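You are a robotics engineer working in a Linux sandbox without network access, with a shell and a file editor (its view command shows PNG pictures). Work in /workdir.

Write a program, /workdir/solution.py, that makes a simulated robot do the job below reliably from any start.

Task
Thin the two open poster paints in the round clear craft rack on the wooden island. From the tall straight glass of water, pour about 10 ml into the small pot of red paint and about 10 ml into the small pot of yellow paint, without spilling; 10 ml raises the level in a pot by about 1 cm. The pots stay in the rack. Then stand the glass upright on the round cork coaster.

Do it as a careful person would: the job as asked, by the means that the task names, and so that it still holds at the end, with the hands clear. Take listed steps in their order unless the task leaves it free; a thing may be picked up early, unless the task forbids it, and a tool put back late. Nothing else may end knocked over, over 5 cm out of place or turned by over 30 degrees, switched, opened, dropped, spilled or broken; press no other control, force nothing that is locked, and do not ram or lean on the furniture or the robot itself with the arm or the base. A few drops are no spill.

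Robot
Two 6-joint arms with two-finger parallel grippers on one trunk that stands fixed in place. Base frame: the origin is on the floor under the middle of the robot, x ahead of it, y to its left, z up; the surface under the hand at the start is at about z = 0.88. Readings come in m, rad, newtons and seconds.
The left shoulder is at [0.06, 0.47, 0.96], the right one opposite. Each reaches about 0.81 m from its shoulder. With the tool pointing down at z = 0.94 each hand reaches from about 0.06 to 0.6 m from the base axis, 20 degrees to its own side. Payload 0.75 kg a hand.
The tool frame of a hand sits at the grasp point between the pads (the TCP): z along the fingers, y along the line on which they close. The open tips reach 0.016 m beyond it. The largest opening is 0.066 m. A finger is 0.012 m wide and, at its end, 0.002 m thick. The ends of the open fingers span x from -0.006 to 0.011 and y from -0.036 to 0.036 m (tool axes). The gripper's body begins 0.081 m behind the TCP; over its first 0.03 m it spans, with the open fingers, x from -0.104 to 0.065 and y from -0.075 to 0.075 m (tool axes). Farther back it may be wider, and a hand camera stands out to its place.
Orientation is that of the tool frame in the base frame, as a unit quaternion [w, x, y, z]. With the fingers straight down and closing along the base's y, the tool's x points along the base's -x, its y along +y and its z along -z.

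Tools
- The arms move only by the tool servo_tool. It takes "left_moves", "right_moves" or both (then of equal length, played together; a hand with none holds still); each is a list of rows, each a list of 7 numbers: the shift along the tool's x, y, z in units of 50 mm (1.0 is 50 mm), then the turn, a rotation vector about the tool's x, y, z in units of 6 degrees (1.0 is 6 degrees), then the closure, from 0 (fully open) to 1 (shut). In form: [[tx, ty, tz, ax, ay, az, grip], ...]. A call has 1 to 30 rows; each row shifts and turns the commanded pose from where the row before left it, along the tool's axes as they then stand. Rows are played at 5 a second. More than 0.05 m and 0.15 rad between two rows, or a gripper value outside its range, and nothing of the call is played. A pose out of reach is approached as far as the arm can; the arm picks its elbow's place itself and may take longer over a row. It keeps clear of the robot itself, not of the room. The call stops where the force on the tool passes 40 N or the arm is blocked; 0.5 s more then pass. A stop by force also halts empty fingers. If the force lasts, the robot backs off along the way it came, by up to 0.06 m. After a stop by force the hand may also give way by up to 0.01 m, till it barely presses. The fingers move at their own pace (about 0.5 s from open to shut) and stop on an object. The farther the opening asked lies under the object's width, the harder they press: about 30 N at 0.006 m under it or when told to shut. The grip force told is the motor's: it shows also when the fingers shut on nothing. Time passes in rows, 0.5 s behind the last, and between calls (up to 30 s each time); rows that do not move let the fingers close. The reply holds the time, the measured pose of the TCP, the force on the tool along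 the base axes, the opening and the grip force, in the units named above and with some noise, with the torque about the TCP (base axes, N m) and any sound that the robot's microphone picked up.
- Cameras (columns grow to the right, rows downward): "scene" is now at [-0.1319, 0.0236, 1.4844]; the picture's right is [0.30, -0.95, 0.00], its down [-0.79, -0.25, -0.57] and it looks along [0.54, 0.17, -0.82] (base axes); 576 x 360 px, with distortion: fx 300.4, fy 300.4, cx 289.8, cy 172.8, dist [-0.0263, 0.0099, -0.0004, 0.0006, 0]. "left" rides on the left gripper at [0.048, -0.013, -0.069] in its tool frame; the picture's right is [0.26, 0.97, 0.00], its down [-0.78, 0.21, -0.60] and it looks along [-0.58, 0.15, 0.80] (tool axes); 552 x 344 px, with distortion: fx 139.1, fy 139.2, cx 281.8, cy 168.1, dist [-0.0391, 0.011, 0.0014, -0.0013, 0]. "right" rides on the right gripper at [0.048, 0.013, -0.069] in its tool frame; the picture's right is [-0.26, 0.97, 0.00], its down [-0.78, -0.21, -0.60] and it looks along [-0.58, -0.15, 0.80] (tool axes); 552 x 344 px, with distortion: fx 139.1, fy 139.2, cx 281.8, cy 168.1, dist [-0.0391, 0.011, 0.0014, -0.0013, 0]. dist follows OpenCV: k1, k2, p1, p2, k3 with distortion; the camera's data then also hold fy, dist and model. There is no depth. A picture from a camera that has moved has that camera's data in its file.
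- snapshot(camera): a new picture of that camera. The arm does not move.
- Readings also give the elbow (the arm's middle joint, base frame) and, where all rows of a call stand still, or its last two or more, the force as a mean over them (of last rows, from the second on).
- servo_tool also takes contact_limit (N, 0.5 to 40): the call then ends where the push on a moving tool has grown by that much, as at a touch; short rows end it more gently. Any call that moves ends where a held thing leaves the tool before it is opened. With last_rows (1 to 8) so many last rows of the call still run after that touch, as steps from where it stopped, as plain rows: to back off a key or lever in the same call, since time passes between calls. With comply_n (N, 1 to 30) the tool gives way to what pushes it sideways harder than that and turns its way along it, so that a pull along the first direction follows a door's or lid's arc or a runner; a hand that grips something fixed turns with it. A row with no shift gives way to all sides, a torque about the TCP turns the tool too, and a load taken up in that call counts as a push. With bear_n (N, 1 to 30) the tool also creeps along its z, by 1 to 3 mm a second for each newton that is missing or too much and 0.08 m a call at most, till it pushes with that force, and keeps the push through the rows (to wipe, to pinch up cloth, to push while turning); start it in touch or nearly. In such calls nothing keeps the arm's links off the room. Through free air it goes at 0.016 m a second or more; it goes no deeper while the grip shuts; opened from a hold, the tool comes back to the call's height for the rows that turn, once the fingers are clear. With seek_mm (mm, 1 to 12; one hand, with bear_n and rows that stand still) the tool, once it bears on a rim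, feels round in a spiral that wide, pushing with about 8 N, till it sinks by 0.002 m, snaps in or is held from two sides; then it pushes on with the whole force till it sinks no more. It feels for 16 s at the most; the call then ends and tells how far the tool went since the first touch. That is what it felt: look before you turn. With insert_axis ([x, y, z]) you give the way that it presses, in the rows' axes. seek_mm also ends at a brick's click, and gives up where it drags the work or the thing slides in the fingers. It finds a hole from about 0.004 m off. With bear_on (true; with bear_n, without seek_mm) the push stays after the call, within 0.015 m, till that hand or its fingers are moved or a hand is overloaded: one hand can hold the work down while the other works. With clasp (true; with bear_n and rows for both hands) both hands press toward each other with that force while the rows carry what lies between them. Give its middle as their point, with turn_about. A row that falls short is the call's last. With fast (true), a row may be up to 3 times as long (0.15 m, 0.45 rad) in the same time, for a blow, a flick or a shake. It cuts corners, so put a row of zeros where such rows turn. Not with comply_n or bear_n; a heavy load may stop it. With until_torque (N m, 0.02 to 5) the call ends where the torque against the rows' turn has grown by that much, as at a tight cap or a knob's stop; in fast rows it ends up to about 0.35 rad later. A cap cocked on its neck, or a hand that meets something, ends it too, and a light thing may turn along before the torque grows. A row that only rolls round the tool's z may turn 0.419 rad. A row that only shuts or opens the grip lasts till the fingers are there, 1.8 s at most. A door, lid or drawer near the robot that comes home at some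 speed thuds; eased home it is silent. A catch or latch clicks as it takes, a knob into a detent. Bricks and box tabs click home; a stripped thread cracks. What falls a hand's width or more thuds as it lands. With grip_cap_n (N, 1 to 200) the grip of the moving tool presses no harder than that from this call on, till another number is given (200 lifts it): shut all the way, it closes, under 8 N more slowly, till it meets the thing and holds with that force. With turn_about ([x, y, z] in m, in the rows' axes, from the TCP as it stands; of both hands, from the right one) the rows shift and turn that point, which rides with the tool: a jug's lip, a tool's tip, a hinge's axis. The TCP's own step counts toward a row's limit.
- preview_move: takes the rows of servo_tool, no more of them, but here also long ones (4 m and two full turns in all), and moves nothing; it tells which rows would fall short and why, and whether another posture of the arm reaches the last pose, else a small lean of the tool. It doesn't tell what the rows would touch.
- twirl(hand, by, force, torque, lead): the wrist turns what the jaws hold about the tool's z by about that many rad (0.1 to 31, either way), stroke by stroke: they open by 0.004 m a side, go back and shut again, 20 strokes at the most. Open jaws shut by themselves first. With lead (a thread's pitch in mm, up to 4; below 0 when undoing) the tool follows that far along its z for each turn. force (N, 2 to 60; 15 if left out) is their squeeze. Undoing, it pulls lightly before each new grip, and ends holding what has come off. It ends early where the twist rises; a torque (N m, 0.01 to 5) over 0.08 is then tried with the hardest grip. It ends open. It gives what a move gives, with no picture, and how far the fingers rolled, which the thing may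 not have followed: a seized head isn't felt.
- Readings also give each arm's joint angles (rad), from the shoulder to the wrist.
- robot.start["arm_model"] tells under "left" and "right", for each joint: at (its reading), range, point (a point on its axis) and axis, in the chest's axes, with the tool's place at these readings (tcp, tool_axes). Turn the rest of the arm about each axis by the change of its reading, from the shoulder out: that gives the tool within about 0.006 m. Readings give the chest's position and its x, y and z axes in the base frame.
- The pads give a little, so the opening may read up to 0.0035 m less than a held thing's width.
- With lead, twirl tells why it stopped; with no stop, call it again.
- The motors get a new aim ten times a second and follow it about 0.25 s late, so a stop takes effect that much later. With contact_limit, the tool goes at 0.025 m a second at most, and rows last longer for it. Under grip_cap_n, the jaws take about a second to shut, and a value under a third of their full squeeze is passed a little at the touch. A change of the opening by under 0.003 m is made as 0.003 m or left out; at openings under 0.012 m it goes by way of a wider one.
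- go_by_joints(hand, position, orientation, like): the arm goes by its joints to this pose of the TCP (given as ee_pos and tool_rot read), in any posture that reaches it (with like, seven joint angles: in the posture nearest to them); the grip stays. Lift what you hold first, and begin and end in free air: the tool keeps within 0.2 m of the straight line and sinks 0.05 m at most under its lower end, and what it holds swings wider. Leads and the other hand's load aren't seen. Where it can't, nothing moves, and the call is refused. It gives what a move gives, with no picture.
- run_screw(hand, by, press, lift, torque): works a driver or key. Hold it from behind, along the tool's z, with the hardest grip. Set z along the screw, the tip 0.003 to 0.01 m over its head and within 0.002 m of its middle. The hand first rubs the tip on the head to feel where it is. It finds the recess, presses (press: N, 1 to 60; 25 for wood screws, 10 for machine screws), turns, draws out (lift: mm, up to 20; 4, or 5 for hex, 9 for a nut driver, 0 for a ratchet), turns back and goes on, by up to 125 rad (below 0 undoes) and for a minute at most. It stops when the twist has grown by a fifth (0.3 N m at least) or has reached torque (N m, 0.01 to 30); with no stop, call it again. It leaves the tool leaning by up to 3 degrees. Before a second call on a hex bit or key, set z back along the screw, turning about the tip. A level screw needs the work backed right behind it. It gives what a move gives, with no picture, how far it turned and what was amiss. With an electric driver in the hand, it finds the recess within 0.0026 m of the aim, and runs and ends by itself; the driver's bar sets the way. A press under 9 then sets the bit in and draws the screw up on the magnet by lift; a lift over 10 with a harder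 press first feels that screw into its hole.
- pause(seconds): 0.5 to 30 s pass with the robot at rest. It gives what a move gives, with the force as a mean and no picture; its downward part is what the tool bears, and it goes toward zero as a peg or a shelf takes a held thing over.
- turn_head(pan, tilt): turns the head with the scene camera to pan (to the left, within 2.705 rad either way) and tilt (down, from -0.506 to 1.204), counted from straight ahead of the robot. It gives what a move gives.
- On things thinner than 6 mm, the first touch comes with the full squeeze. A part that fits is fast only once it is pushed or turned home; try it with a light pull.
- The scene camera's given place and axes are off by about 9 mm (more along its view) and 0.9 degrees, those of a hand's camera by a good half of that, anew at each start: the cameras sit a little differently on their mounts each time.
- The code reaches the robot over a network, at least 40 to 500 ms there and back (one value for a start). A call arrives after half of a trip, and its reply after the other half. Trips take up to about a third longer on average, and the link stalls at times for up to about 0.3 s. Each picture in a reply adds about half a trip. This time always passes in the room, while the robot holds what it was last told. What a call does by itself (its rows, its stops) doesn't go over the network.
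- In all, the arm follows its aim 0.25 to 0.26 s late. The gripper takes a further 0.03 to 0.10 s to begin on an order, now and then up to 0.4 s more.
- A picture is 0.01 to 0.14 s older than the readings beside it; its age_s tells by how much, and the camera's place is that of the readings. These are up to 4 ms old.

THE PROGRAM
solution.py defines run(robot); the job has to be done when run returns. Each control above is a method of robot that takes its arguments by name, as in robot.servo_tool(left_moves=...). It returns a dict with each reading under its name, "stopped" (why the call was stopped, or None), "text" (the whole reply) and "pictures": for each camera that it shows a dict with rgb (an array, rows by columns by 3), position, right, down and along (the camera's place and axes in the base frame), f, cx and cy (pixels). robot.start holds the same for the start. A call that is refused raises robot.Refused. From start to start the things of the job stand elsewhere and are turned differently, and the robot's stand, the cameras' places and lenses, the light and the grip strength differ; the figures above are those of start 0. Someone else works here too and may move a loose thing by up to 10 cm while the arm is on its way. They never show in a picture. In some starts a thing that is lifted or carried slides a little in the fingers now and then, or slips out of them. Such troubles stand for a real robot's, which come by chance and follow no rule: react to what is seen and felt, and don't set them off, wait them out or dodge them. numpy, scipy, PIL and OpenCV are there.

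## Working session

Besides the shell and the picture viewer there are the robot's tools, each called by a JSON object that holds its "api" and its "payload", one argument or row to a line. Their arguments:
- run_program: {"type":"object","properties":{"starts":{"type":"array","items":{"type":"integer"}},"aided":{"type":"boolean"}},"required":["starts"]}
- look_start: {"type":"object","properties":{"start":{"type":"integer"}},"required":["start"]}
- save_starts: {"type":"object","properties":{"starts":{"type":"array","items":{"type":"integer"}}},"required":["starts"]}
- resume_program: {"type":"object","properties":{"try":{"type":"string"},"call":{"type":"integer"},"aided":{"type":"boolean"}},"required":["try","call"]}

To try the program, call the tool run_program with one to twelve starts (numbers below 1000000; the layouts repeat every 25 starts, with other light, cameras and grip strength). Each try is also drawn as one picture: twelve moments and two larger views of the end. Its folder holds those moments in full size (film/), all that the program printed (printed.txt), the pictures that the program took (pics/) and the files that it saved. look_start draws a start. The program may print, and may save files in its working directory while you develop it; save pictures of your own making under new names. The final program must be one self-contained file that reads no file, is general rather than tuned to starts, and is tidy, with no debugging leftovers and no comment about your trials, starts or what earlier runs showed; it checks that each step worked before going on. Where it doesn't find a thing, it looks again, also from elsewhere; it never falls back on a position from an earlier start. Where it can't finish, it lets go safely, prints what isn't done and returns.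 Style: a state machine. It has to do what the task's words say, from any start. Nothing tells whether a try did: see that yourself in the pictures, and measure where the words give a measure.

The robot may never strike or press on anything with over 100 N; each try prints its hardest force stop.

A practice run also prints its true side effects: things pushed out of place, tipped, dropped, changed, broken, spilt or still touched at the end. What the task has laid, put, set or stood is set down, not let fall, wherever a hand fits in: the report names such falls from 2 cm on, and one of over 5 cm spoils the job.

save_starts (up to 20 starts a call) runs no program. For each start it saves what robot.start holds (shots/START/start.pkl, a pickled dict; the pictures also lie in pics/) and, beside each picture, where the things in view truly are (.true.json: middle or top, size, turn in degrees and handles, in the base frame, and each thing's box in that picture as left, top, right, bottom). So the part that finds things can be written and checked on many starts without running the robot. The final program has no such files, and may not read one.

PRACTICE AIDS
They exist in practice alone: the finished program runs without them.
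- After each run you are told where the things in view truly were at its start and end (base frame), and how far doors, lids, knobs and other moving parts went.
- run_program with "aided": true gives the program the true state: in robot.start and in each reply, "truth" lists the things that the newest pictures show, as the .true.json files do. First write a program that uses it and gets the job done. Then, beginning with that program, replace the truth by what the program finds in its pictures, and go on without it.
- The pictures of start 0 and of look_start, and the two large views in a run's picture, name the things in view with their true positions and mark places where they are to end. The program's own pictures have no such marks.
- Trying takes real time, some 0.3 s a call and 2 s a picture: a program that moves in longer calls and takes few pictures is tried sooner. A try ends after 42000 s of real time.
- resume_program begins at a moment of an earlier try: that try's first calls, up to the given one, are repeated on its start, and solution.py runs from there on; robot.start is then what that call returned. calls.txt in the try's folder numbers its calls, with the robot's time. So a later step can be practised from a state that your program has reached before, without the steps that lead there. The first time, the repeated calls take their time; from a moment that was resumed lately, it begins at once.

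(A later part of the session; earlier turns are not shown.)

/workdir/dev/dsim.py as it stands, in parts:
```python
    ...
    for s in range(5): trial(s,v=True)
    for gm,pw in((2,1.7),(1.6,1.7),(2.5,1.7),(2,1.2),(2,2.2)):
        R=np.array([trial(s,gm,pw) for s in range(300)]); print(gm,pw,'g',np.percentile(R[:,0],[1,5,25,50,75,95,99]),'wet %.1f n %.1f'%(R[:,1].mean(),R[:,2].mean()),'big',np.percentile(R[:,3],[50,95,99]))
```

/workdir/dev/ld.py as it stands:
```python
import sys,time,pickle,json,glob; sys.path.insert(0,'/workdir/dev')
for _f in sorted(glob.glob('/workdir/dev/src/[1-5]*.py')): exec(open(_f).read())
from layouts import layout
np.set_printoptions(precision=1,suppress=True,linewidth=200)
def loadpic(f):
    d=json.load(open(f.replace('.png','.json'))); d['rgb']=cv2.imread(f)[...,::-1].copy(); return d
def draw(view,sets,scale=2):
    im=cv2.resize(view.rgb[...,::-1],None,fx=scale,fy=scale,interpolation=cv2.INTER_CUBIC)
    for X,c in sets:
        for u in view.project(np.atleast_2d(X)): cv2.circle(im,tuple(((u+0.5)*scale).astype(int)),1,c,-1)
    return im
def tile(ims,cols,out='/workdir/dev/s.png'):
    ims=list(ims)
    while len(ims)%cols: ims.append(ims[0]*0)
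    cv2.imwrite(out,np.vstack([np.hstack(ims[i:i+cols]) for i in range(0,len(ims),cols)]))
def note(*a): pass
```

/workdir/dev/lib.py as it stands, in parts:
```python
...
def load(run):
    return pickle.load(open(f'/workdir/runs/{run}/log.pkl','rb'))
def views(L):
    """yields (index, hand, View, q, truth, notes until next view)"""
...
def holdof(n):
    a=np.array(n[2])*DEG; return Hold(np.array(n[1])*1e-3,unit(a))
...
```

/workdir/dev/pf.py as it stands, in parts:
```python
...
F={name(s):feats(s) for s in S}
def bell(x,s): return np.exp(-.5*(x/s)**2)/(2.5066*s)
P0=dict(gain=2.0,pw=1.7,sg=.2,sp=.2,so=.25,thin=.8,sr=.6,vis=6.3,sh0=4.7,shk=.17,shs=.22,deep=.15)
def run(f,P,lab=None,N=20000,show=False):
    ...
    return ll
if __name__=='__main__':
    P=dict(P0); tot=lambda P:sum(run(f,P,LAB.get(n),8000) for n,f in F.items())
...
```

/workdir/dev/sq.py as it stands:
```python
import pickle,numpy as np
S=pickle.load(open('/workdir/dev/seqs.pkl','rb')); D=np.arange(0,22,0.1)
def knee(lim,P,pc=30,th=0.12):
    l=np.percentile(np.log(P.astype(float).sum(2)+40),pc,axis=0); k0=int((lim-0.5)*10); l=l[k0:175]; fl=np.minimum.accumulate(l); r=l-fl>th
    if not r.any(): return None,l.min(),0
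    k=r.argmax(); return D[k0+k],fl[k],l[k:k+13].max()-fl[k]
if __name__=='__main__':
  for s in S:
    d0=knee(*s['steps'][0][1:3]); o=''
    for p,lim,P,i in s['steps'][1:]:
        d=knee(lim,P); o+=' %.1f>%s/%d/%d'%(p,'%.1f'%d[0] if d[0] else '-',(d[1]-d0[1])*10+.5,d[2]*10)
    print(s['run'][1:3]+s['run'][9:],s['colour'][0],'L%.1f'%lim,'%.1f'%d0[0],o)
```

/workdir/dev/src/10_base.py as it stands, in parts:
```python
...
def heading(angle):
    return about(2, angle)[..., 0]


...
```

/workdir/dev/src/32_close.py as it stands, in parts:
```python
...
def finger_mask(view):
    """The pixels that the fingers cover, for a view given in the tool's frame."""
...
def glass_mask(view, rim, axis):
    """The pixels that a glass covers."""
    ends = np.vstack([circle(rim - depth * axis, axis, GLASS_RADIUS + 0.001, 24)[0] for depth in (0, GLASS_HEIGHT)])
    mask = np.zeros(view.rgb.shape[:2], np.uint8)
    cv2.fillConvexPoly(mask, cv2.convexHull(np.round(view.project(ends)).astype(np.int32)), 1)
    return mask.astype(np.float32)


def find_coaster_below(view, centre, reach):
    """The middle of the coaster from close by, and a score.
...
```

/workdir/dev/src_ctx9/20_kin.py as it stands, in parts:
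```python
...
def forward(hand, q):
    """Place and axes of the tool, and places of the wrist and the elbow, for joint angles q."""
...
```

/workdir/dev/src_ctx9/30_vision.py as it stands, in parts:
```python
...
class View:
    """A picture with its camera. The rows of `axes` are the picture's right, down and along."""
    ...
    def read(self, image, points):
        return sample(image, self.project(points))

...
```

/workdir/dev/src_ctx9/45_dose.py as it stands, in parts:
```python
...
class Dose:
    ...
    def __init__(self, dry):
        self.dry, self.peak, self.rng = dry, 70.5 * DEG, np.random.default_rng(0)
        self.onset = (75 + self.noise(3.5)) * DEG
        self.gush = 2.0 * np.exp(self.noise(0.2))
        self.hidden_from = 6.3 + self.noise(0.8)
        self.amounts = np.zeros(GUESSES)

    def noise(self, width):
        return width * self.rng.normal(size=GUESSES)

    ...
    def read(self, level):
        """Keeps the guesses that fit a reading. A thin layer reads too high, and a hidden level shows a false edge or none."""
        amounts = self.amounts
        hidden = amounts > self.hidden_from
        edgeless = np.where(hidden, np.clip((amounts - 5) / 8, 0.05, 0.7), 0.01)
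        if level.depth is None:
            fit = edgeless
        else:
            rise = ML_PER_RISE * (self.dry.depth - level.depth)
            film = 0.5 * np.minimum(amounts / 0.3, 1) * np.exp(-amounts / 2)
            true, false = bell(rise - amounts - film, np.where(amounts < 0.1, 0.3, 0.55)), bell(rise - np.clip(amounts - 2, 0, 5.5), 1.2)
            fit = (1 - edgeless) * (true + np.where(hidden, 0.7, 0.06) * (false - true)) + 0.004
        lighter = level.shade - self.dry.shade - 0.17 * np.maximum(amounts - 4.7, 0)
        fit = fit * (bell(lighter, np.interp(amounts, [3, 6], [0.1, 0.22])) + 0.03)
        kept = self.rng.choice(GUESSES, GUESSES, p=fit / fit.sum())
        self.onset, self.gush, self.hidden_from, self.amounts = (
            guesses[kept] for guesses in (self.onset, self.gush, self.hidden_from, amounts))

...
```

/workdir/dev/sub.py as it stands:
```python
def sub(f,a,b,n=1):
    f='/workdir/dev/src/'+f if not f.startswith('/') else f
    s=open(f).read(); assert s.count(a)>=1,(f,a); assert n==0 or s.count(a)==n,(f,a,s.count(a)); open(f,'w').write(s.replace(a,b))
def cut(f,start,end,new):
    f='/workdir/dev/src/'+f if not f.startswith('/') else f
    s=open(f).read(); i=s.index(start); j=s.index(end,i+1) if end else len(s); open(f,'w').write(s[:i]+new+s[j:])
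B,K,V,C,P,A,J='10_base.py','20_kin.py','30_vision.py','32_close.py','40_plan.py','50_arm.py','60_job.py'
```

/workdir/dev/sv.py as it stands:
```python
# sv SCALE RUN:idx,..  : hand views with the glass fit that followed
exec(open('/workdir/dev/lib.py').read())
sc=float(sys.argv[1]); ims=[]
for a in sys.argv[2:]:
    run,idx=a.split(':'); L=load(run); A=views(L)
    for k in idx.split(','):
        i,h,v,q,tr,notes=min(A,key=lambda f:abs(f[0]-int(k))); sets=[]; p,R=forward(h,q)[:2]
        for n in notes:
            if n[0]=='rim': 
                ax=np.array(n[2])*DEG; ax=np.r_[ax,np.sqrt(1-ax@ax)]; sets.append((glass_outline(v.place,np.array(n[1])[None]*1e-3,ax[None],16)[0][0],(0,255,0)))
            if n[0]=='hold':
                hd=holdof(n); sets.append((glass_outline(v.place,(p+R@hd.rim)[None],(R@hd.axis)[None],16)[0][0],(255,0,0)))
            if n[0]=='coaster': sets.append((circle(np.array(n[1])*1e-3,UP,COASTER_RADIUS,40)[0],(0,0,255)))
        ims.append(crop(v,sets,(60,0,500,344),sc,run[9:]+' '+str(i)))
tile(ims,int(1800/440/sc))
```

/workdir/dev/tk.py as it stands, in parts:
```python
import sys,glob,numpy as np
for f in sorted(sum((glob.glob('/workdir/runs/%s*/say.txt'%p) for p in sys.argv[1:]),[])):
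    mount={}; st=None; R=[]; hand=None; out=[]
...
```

```bash
cd /workdir/dev && cat > pf2.py <<'EOF'
import glob,sys,numpy as np
src=open('pf.py').read(); exec(src[src.index('def bell'):src.index("if __name__")].replace("g/8+","g*P['tpm']+"))
P0['tpm']=.125; P0['thin']=.5; P0['sr']=.55; P0['deep']=.06; P0['so']=.21
F={}
for f in sorted(sum((glob.glob('/workdir/runs/%s*/say.txt'%p) for p in sys.argv[1:]),[])):
    d0={}
    for l in open(f):
        w=l.split()
        if len(w)>9 and w[3]=='cycle':
            k=f.split('/')[-2][9:]+w[4][0]; p,d,sh=float(w[5]),float(w[6]),float(w[8])
            if k not in d0: d0[k]=d; F[k]=[]; continue
            F[k].append((p,None if d==0 else (d0[k]-d)*1.018,sh))
print(len(F))
P=dict(P0); tot=lambda P:sum(run(f,P,None,6000) for n,f in F.items())
best=tot(P); print(best)
for step in(1.3,1.12):
    for k in P:
        for m in(step,1/step):
            m=m if k not in('vis','sh0') else m**.4
            while True:
                Q=dict(P); Q[k]*=m; t=tot(Q)
                if t>best+.4: P,best=Q,t
                else: break
    print(round(best,1),{k:round(v,2) for k,v in P.items()})
for n,f in F.items(): print(n,end=' '); run(f,P,None,show=True)
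EOF
time python pf2.py 024 026 | cut -c1-190
```

```text
41
-282.9093953278251
-266.2 {'gain': 2.6, 'pw': 1.7, 'sg': 0.2, 'sp': 0.26, 'so': 0.21, 'thin': 0.5, 'sr': 0.72, 'vis': 6.3, 'sh0': 4.7, 'shk': 0.17, 'shs': 0.22, 'deep': 0.08, 'tpm': 0.12}
-259.8 {'gain': 2.6, 'pw': 1.7, 'sg': 0.18, 'sp': 0.26, 'so': 0.21, 'thin': 0.56, 'sr': 0.72, 'vis': 6.3, 'sh0': 4.7, 'shk': 0.17, 'shs': 0.22, 'deep': 0.08, 'tpm': 0.12}
100r ll -4.1 onset 76.3 gain 2.60 77.1:0.3(0.6,1) 79.2:2.5(2.4,1) 79.9:5.7(5.2,3) 79.7:8.0(4.4,6) 79.9:10.2(5.5,10) +-0.9
100y ll -2.3 onset 79.4 gain 2.69 81.5:1.6(1.5,0) 82.7:5.3(6.1,1) 82.5:7.1(7.9,3) 82.7:8.8(8.3,8) +-0.6
102r ll -43.3 onset 80.6 gain 2.93 81.5:0.4(1.3,0) 82.6:1.5(1.4,0) 84.8:4.6(2.9,1) 85.1:8.2(2.6,0) 85.9:13.6(4.2,1) 86.9:19.8(7.9,3) +-2.7
103r ll -2.0 onset 78.0 gain 2.54 79.3:0.6(1.3,0) 80.7:2.6(3.1,0) 81.1:4.6(4.4,0) 81.8:7.6(5.7,7) 81.5:9.4(5.6,8) +-0.9
103y ll -9.0 onset 77.0 gain 2.76 79.3:2.4(3.7,1) 79.6:4.1(4.1,0) 80.3:6.4(7.1,1) 79.7:7.6(8.9,3) 79.9:8.7(8.7,6) +-0.5
105r ll -6.9 onset 73.1 gain 2.67 74.9:1.1(1.1,1) 76.6:4.6(5.0,1) 76.7:7.4(7.6,9) 76.3:8.8(7.8,7) +-0.8
105y ll -5.8 onset 74.6 gain 2.67 74.9:0.1(0.2,0) 77.1:2.2(2.6,0) 77.9:5.1(5.6,1) 77.7:6.9(8.0,2) 78.1:8.7(8.2,7) +-0.6
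110r ll -10.2 onset 75.1 gain 2.75 77.1:1.9(2.7,1) 77.9:4.6(5.7,0) 77.8:6.0(7.7,3) 78.1:7.2(7.0,3) 77.5:7.9(7.1,3) 79.7:11.3(-,10) +-0.9
110y ll -2.7 onset 75.8 gain 2.60 77.1:0.6(1.1,0) 78.8:2.9(2.8,0) 79.2:5.5(6.2,0) 79.1:7.3(7.4,3) 79.7:10.4(-,12) +-0.9
113r ll -0.4 onset 74.8 gain 2.72 77.1:1.6(1.1,0) 78.8:6.2(6.3,3) 78.0:8.2(7.6,8) 78.2:10.2(-,10) +-0.8
113y ll -4.9 onset 76.5 gain 2.34 77.1:0.2(1.0,0) 78.8:1.9(2.7,0) 79.3:3.6(4.3,0) 80.0:5.7(6.1,1) 79.6:7.0(5.9,3) 80.4:9.2(6.9,8) +-0.9
114r ll -6.4 onset 76.0 gain 2.61 77.1:0.5(1.5,0) 78.4:2.0(1.0,0) 79.9:5.9(4.6,3) 79.6:8.5(2.5,7) 79.8:10.9(-,11) +-0.9
114y ll -3.8 onset 76.8 gain 2.77 77.1:0.1(-0.1,0) 79.3:2.3(2.6,0) 80.2:5.8(5.9,3) 79.8:7.5(8.3,5) 79.8:8.8(8.3,7) +-0.6
115r ll -13.7 onset 73.1 gain 2.57 74.9:1.6(3.0,1) 75.7:3.6(4.4,1) 75.9:5.2(4.9,2) 75.1:5.8(5.3,4) 75.8:7.0(3.5,4) 76.2:8.3(3.9,5) 77.7:11.3(-,10) +-0.9
115y ll -6.2 onset 76.1 gain 2.73 77.1:0.4(0.2,0) 79.3:4.0(4.4,-1) 78.7:5.4(5.9,1) 78.9:6.8(6.8,2) 79.9:9.4(8.8,11) +-0.7
116r ll -4.4 onset 76.1 gain 2.60 77.1:0.4(0.6,0) 79.2:3.1(3.2,0) 79.3:5.5(5.0,3) 79.5:7.8(4.6,6) 79.7:10.0(6.9,10) +-0.9
116y ll -7.2 onset 77.9 gain 2.55 79.3:0.8(1.7,0) 80.7:2.8(2.7,0) 81.0:5.1(6.0,0) 81.1:6.9(7.6,1) 81.7:9.3(9.1,9) +-0.6
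101r ll -6.7 onset 75.3 gain 2.58 77.1:1.2(2.2,0) 78.4:3.4(3.5,1) 78.3:5.3(3.5,1) 78.5:7.4(4.9,7) 78.5:9.1(4.3,9) +-1.0
101y ll -4.9 onset 74.7 gain 2.80 74.9:0.1(0.0,0) 77.1:1.7(1.2,0) 78.7:6.9(7.9,3) 77.6:8.3(8.2,6) 77.6:9.6(-,9) +-0.7
104r ll -4.9 onset 77.3 gain 2.64 79.3:1.3(1.3,0) 80.6:4.4(5.1,0) 80.7:6.4(7.1,0) 80.2:7.8(8.0,4) 80.8:9.8(-,9) +-0.8
104y ll -6.0 onset 76.4 gain 2.43 77.1:0.3(1.3,1) 78.6:1.6(1.6,0) 79.8:4.2(5.3,0) 79.8:6.0(5.9,1) 79.6:7.4(6.8,2) 80.7:10.7(-,12) +-0.9
107r ll -7.2 onset 74.3 gain 2.76 74.9:0.2(-0.5,0) 77.1:2.2(1.5,1) 78.4:6.7(6.9,4) 77.3:8.3(7.6,7) 77.8:10.7(-,13) +-1.0
107y ll -1.4 onset 75.2 gain 2.73 77.1:1.1(0.7,0) 79.1:5.4(5.9,0) 79.2:8.7(-,6) 78.3:10.1(-,10) +-0.8
108r ll -6.0 onset 76.2 gain 2.51 77.1:0.4(0.9,0) 78.9:2.5(2.9,0) 79.2:4.6(5.1,0) 79.6:6.8(7.9,3) 79.8:8.6(3.5,3) +-0.8
108y ll -4.3 onset 74.7 gain 2.64 74.9:0.1(0.1,0) 77.1:2.2(2.8,0) 77.9:4.8(5.2,1) 77.9:6.7(7.1,2) 78.6:9.2(9.0,9) +-0.6
112r ll -6.5 onset 75.1 gain 2.73 77.1:1.3(-0.4,1) 79.3:6.0(6.3,1) 79.2:9.7(6.5,11) +-1.4
112y ll -11.5 onset 76.3 gain 2.38 77.1:0.4(1.7,1) 78.2:1.8(2.5,1) 78.9:3.7(4.8,0) 79.4:5.4(6.5,0) 79.0:6.4(6.8,0) 80.2:8.3(8.3,5) 79.5:9.4(8.5,8) +-0.6
117r ll -3.4 onset 74.8 gain 2.73 77.1:1.6(1.6,0) 78.4:5.0(5.4,-1) 78.4:7.8(4.8,4) 78.7:10.9(-,12) +-1.0
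117y ll -8.9 onset 77.3 gain 2.65 79.3:1.3(1.3,-1) 80.7:4.3(4.5,0) 80.4:6.3(7.4,0) 80.3:7.8(8.0,3) 80.8:10.0(-,11) +-0.8
118r ll -3.5 onset 74.8 gain 2.80 77.1:1.6(1.1,0) 78.8:6.5(7.6,1) 78.8:9.7(-,9) +-0.9
118y ll -6.4 onset 75.0 gain 2.66 77.1:1.6(2.0,0) 78.6:5.4(6.4,0) 78.0:6.9(7.6,1) 78.6:8.8(8.9,6) +-0.6
119r ll -6.2 onset 76.5 gain 2.83 77.1:0.2(-0.2,0) 79.3:2.5(2.2,0) 80.6:7.7(4.2,7) 80.0:9.9(-,9) +-1.0
119y ll -4.3 onset 76.7 gain 2.79 77.1:0.1(0.1,0) 79.3:2.0(1.2,0) 80.7:6.9(7.7,3) 79.7:8.5(7.7,8) 79.2:9.4(-,9) +-0.8
120r ll -9.3 onset 75.3 gain 2.66 77.1:1.2(1.8,1) 78.2:3.6(3.7,0) 78.3:5.8(4.4,4) 78.2:7.3(5.0,8) 78.0:8.2(3.8,5) 78.0:9.2(5.3,7) +-0.8
120y ll -7.7 onset 75.9 gain 2.47 77.1:0.7(2.0,0) 78.5:2.8(3.9,1) 78.2:3.9(4.0,1) 79.1:5.7(6.2,0) 79.0:7.2(6.1,4) 79.9:9.7(9.3,11) +-0.7
121r ll -4.0 onset 74.0 gain 2.71 74.9:0.3(0.0,1) 77.1:3.1(3.4,1) 77.6:6.0(6.1,1) 77.3:8.1(7.7,7) 77.5:10.2(-,11) +-0.8
121y ll -4.1 onset 76.2 gain 2.52 77.1:0.4(0.8,0) 78.9:2.6(2.8,0) 79.3:5.1(6.1,0) 79.2:6.6(7.0,1) 80.1:8.9(5.9,6) +-0.8
122r ll -3.7 onset 73.9 gain 2.58 74.9:0.4(0.8,0) 76.9:2.7(2.9,0) 77.2:4.9(4.9,0) 77.6:7.4(7.7,3) 77.9:10.6(-,12) +-0.9
122y ll -3.1 onset 76.5 gain 2.73 77.1:0.2(0.0,0) 79.3:2.7(3.2,1) 79.8:5.3(5.3,0) 79.9:7.8(7.6,7) 80.0:10.0(-,10) +-0.8
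123r ll -5.7 onset 75.9 gain 2.71 77.1:0.5(-0.1,0) 79.3:3.7(3.9,0) 79.7:7.0(6.6,5) 78.9:8.6(4.2,9) 78.5:9.5(5.6,9) +-0.8
123y ll -4.8 onset 76.9 gain 2.73 77.1:0.1(-0.0,0) 79.3:2.3(2.8,1) 80.1:5.3(6.3,0) 79.8:6.9(7.6,4) 80.2:8.5(7.6,6) +-0.7
real	0m14.879s
user	0m14.019s
sys	0m0.608s
```

```bash
cd /workdir/dev && python - <<'EOF'
exec(open('sub.py').read())
D='45_dose.py'
sub(D,"self.gush = 2.0 * np.exp(self.noise(0.2))","self.gush = 2.6 * np.exp(self.noise(0.18))")
sub(D,"np.where(amounts < 0.1, 0.3, 0.55)","np.where(amounts < 0.1, 0.35, 0.7)")
sub(D,"np.where(hidden, 0.7, 0.06)","np.where(hidden, 0.7, 0.08)")
sub(D,"* np.exp(self.noise(0.2))\n        rising","* np.exp(self.noise(0.26))\n        rising")
EOF
sed -i 's/for gm,pw in((2,1.7),(1.6,1.7),(2.5,1.7),(2,1.2),(2,2.2))/for gm,pw in((2.6,1.7),(2.0,1.7),(3.2,1.7))/; s/gm=2.0/gm=2.6/' dsim.py; python dsim.py | tail -3; cd ../runs; grep -E " (STATE|TROUBLE|way|pourer|relay|margin|sight pot) " 026_start117/say.txt | grep -v -E "read_level|STATE pour|choose" | cut -c1-130 | head -60;  grep -E " hold " 026_start117/say.txt | cut -c1-100 | head -24
```

```text
2.6 1.7 g [ 7.4  8.2  9.1  9.8 10.5 11.7 12.4] wet 5.0 n 6.6 big [3.1 4.7 5.9]
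2.0 1.7 g [ 7.2  7.9  9.   9.7 10.4 11.6 12.3] wet 5.3 n 7.0 big [2.9 4.2 4.9]
3.2 1.7 g [ 7.7  8.   9.1  9.8 10.5 11.7 12.7] wet 4.7 n 6.4 big [3.4 5.  7.1]
   0.0    0 #2 STATE survey
  12.0   20 #13 pourer red {'right': -1, 'left': np.float64(0.0024849441013965125)}
  12.0   20 #14 STATE take
  12.0   25 #15 pourer yellow {'right': np.float64(0.006176298846705228), 'left': np.float64(0.007317756915563897)}
  50.9  103 #77 STATE stand_aside
  50.9  103 #78 relay [ 0.379 -0.101  0.883] 0.024 16
  53.7  109 #85 margin 80.0
  80.0  170 #140 STATE survey
  92.6  193 #154 STATE take
 135.6  299 #212 STATE aim
 135.6  300 #213 way 16.0 -70.0 0.027 -1.0 0.182
 149.1  337 #224 sight pot [  6.4    -6.941 -11.996] 0.638
 149.1  337 #225 way 16.0 -70.0 0.027 -1.0 0.182
 154.1  351 #231 TROUBLE the glass slid in the fingers 
 154.1  351 #232 STATE recover
 157.8  362 #241 STATE aim
 157.8  362 #242 TROUBLE the left arm has no clear way to the red pot 
 157.8  362 #243 STATE recover
 157.8  366 #248 STATE stand_aside
 157.8  366 #249 relay [ 0.387 -0.108  0.888] 0.025 39
 173.3  417 #260 margin 80.0
 202.9  490 #320 STATE survey
 220.1  518 #336 STATE take
 261.8  630 #407 STATE aim
 261.8  630 #408 TROUBLE the right arm has no clear way to the red pot 
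 261.8  630 #409 STATE recover
 261.8  633 #414 STATE stand_aside
 261.8  633 #415 relay [ 0.378 -0.107  0.881] 0.025 36
 264.5  640 #422 margin 80.0
 291.6  708 #479 STATE survey
 304.3  731 #493 STATE take
 347.7  816 #556 STATE aim
 347.7  816 #557 way 16.0 -75.0 0.024 -1.0 0.998
 362.3  847 #570 sight pot [  6.767 -10.348 -13.725] 0.66
 362.3  848 #571 way 16.0 -75.0 0.024 -1.0 0.923
 367.3  861 #577 TROUBLE the glass slid in the fingers 
 367.3  861 #578 STATE recover
 371.1  873 #587 STATE aim
 371.1  874 #588 way 16.0 -75.0 0.024 -1.0 0.24
 373.6  880 #595 sight pot [-1.495 -0.902  0.098] 0.681
 373.6  881 #596 way 16.0 -70.0 0.024 -1.0 -0.114
 411.7 2197 #696 STATE stand_aside
 411.7 2197 #697 relay [ 0.391 -0.115  0.888] 0.025 38
 426.6 2248 #708 margin 80.0
 454.5 2347 #765 STATE survey
 472.0 2390 #781 STATE take
 510.7 2509 #850 STATE aim
 510.7 2510 #851 way 4.0 75.0 0.015 1.0 6.578
 518.2 2535 #860 sight pot [ 8.145 -3.703  0.048] 0.67
 518.2 2536 #861 way 0.0 75.0 0.015 1.0 6.401
 566.4 3390 #981 STATE set_on_coaster
 607.9 3486 #1061 STATE finish
  44.8   89 #65 hold [ 37.231  -0.06  -10.679] [ 56.032  -0.263 -11.965] 0.607
  47.0   95 #70 hold [ 37.349  -0.233 -11.206] [ 55.984  -0.565 -12.179] 0.586
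  50.9  103 #75 hold [ 37.122  -0.129 -10.79 ] [ 56.016  -0.504 -12.032] 0.613
  53.7  109 #84 hold [ 34.92    0.648 -11.101] [ 56.27    0.945 -10.754] 0.598
  53.7  112 #88 hold [ 34.937   0.602 -11.225] [ 56.258   0.919 -10.817] 0.599
 129.0  281 #200 hold [ 35.477  -0.149 -12.21 ] [ 55.975  -0.737 -12.209] 0.682
 131.4  286 #205 hold [ 35.566  -0.159 -12.294] [ 55.973  -0.7   -12.22 ] 0.668
 135.6  299 #210 hold [ 35.441  -0.205 -12.023] [ 55.935  -1.121 -12.364] 0.658
 149.1  336 #223 hold [ 33.875   0.219 -16.821] [ 55.105   0.661 -15.679] 0.685
 154.1  351 #230 hold [ 31.718   0.784 -21.718] [ 53.538   1.398 -20.36 ] 0.683
 157.8  362 #239 hold [ 31.876   0.909 -21.302] [ 53.801   1.441 -19.652] 0.689
 157.8  366 #246 hold [ 31.905   0.969 -21.374] [ 53.801   1.428 -19.651] 0.69
 173.3  417 #259 hold [ 28.322   0.078 -20.874] [ 54.161  -0.029 -18.692] 0.694
 173.3  421 #263 hold [ 28.245   0.051 -20.839] [ 54.142  -0.329 -18.743] 0.697
 255.7  607 #395 hold [ 36.024   0.348 -10.583] [ 55.866   0.45  -12.711] 0.63
 258.0  615 #400 hold [ 36.121   0.651 -11.027] [ 55.883   0.516 -12.634] 0.62
 261.8  630 #405 hold [ 36.082   0.228 -11.766] [ 55.953   0.653 -12.312] 0.612
 261.8  633 #412 hold [ 36.116   0.28  -11.726] [ 55.947   0.725 -12.337] 0.616
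 264.5  640 #421 hold [ 36.125   0.479 -11.525] [ 55.959   0.78  -12.28 ] 0.597
 264.5  644 #425 hold [ 36.079   0.533 -11.444] [ 55.962   0.887 -12.258] 0.598
 341.2  799 #544 hold [ 36.645   0.235 -11.615] [ 55.92   -0.238 -12.477] 0.67
 343.6  804 #549 hold [ 36.625   0.248 -11.431] [ 55.891  -0.43  -12.603] 0.662
 347.7  816 #554 hold [ 36.546   0.43  -11.312] [ 55.853  -0.495 -12.765] 0.634
 362.3  847 #569 hold [ 36.33    0.259 -12.318] [ 55.647   0.156 -13.647] 0.671
```

```bash
cd /workdir/runs; grep -B9 -A3 "TROUBLE" 026_start121/say.txt | cut -c1-220; grep -B4 -A14 "TROUBLE" 026_start108/say.txt | grep -v play | cut -c1-170; grep -E " (STATE|TROUBLE|relay|margin) " 026_start101/say.txt | grep -v -E "read_level|STATE pour|choose" | cut -c1-100; grep -h " margin " 026*/say.txt | awk '{printf "%d ",$5}'
```

```text
 138.9  268 #203 hold [ 37.864   0.339 -12.523] [ 55.984  -0.313 -12.185] 0.575
 142.9  276 #205 play left 13 [ 1.257  0.606  1.124 -1.358  0.88  -1.559] [ -0.987  41.858  31.749  -4.978 -10.109  17.144] 0.059 None
 142.9  279 #208 hold [ 37.813   0.034 -12.523] [ 55.936  -0.505 -12.399] 0.575
 142.9  279 #209 STATE choose
 142.9  279 #210 STATE aim
 142.9  280 #211 way 12.0 -75.0 0.018 -1.0 5.301
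 142.9  280 #212 route left [ 1.257  0.606  1.124 -1.358  0.88  -1.559] [array([ 1.213,  0.31 ,  1.262, -1.312,  0.606, -1.449]), array([ 0.537, -0.375,  1.93 , -1.628, -0.678, -1.089]), array([ 0.256, -0.597,  2.449, -1
 147.7  291 #214 play left 10 [ 1.213  0.312  1.251 -1.314  0.611 -1.456] [ 2.204 37.966  7.461 -6.74   2.849  0.479] 0.059 None
 151.0  296 #216 play left 23 [ 0.895 -0.009  1.567 -1.581  0.01  -1.169] [ 360.359  380.219 -355.061   48.652  690.882  -79.713] 0.059 None
 151.0  296 #217 TROUBLE the left arm fell short of its aim 
 151.0  296 #218 STATE recover
 151.0  299 #221 hold [ 38.039  -0.298 -13.117] [ 55.955  -0.51  -12.311] 0.607
 151.0  299 #222 STATE choose
 179.5 3441 #329 hold [ 39.983   0.443 -13.258] [ 55.613   0.081 -13.785] 0.573
 179.5 3441 #330 coaster [ 555.427 -392.695  878.019] 0.375
 179.5 3441 #331 TROUBLE the coaster is not under the glass 
 179.5 3441 #332 STATE recover
 179.5 3444 #335 hold [ 40.022   0.525 -13.333] [ 55.617   0.171 -13.766] 0.571
 179.5 3444 #336 STATE survey
 179.5 3444 #337 route right [-0.218 -0.058  2.07  -1.588 -1.042 -1.957] [array([-0.487, -0.419,  2.132, -1.769, -1.069, -1.605])]
 184.4 3457 #342 rack 0.614 0.454 0.411 0.017
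 184.4 3457 #343 coaster from head [ 0.496 -0.384  0.886] 0.802
 184.4 3457 #344 STATE choose
 184.4 3457 #345 STATE set_on_coaster
 184.4 3457 #346 route right [-0.489 -0.41   2.131 -1.773 -1.07  -1.592] [array([-0.19 , -0.09 ,  2.111, -1.544, -0.935, -1.957])]
 187.8 3465 #351 hold [ 40.241   0.294 -13.615] [ 55.466  -0.084 -14.365] 0.579
 187.8 3465 #352 coaster [ 541.927 -388.945  878.019] 0.401
 187.8 3465 #353 STATE set_on_coaster
   0.0    0 #2 STATE survey
  12.8   21 #14 STATE take
  60.4  119 #75 STATE stand_aside
  60.4  119 #76 relay [ 0.36  -0.134  0.884] 0.009 28
  63.9  126 #83 margin 44.0
  95.8  194 #137 STATE survey
 109.4  219 #151 STATE take
 159.9  337 #213 STATE aim
 230.6 3022 #341 STATE stand_aside
 230.6 3022 #342 relay [ 0.358 -0.129  0.878] 0.025 10
 252.3 3124 #355 margin 64.0
 287.9 3215 #412 STATE survey
 307.0 3246 #428 STATE take
 349.6 3351 #487 STATE stand_aside
 349.6 3351 #488 relay [ 0.356 -0.135  0.885] 0.025 12
 352.1 3359 #495 margin 40.0
 383.3 3455 #550 STATE take
 418.5 3527 #605 STATE aim
 480.6 4156 #727 STATE set_on_coaster
 533.7 4270 #805 STATE finish
44 64 40 80 80 80 80 80 80 60 
```

```bash
cd /workdir/dev && export OMP_NUM_THREADS=1 OPENBLAS_NUM_THREADS=1; cat > t4.py <<'EOF'
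exec(open('/workdir/dev/lib.py').read())
import multiprocessing as mp, os
if not os.path.exists('corks.pkl'):
    S=[]
    for r in sorted(sum((glob.glob('/workdir/runs/%s*/log.pkl'%p) for p in ('022','024','025','026')),[])):
        run=r.split('/')[-2]; L=load(run); A=views(L); k=0; mounts={}
        for i,h,v,q,tr,notes in A:
            if h not in mounts:
                p,R=forward(h,q)[:2]; mounts[h]=finger_mask(View(v.picture,(v.place-p)@R,v.axes@R))
            n=[m for m in notes if m[0]=='coaster']
            if n:
                hd=holdof([m for m in notes if m[0]=='hold'][-1]); p,R=forward(h,q)[:2]
                S.append(dict(run=run,i=i,k=k,pic=v.picture,place=v.place,axes=v.axes,mask=np.maximum(mounts[h],glass_mask(v,p+R@hd.rim,R@hd.axis)).astype(np.uint8),spot=np.array(n[0][1])*1e-3,s=n[0][2])); k+=1
    pickle.dump(S,open('corks.pkl','wb'))
S=pickle.load(open('corks.pkl','rb'))
def one(f):
    v=View(f['pic'],f['place'],f['axes'],f['mask'].astype(np.float32))
    fs=[find_coaster_below(v,f['spot']+0.15*heading(a),0.05)[1] for a in np.arange(0,6.2,0.785)]
    return f['run'],f['i'],f['k'],(f['place'][2]-f['spot'][2]),f['s'],max(fs)
if __name__=='__main__':
    with mp.Pool(2) as pool: res=pool.map(one,[f for f in S if f['place'][2]-f['spot'][2]>0.2],1)
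    for r in sorted(res,key=lambda r:r[4]-r[5])[:14]: print(r[0],r[1],r[2],'h %.2f true %.2f false %.2f'%r[3:])
    print(len(res),np.round(np.percentile([r[5] for r in res],[50,90,100])*100),np.round(np.percentile([r[4] for r in res],[0,10,50])*100))
EOF
python t4.py; grep -E " (coaster|touch|placed) " ../runs/026_start108/say.txt; python sv.py 1.35 026_start108:330,352,370
```

```text
025_start119 100 1 h 0.30 true 0.34 false 0.34
025_start119 124 2 h 0.30 true 0.38 false 0.32
025_start119 76 0 h 0.30 true 0.34 false 0.27
025_start119 130 3 h 0.27 true 0.39 false 0.32
026_start108 350 1 h 0.27 true 0.40 false 0.30
025_start119 196 5 h 0.21 true 0.50 false 0.39
026_start119 330 0 h 0.28 true 0.40 false 0.27
026_start108 328 0 h 0.28 true 0.38 false 0.24
022_start7 652 0 h 0.29 true 0.53 false 0.38
026_start101 734 0 h 0.28 true 0.41 false 0.25
026_start119 336 1 h 0.23 true 0.45 false 0.29
025_start107 84 0 h 0.30 true 0.53 false 0.37
025_start116 82 0 h 0.28 true 0.54 false 0.32
024_start114 474 1 h 0.22 true 0.54 false 0.31
81 [31. 36. 39.] [34. 45. 68.]
   5.2    8 #11 coaster from head [ 0.495 -0.384  0.886] 0.591
 179.5 3441 #330 coaster [ 555.427 -392.695  878.019] 0.375
 179.5 3441 #331 TROUBLE the coaster is not under the glass 
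 184.4 3457 #343 coaster from head [ 0.496 -0.384  0.886] 0.802
 187.8 3465 #352 coaster [ 541.927 -388.945  878.019] 0.401
 189.8 3471 #360 coaster [ 535.427 -380.445  878.019] 0.648
 192.8 3480 #366 coaster [ 533.927 -390.695  878.019] 0.695
 200.0 3499 #384 coaster [ 538.177 -394.945  897.636] 0.639
 200.0 3499 #385 touch [ 1.541 -5.017  0.   ]
 212.9 3533 #416 placed [ 4. -2.  0.] 0.685
```

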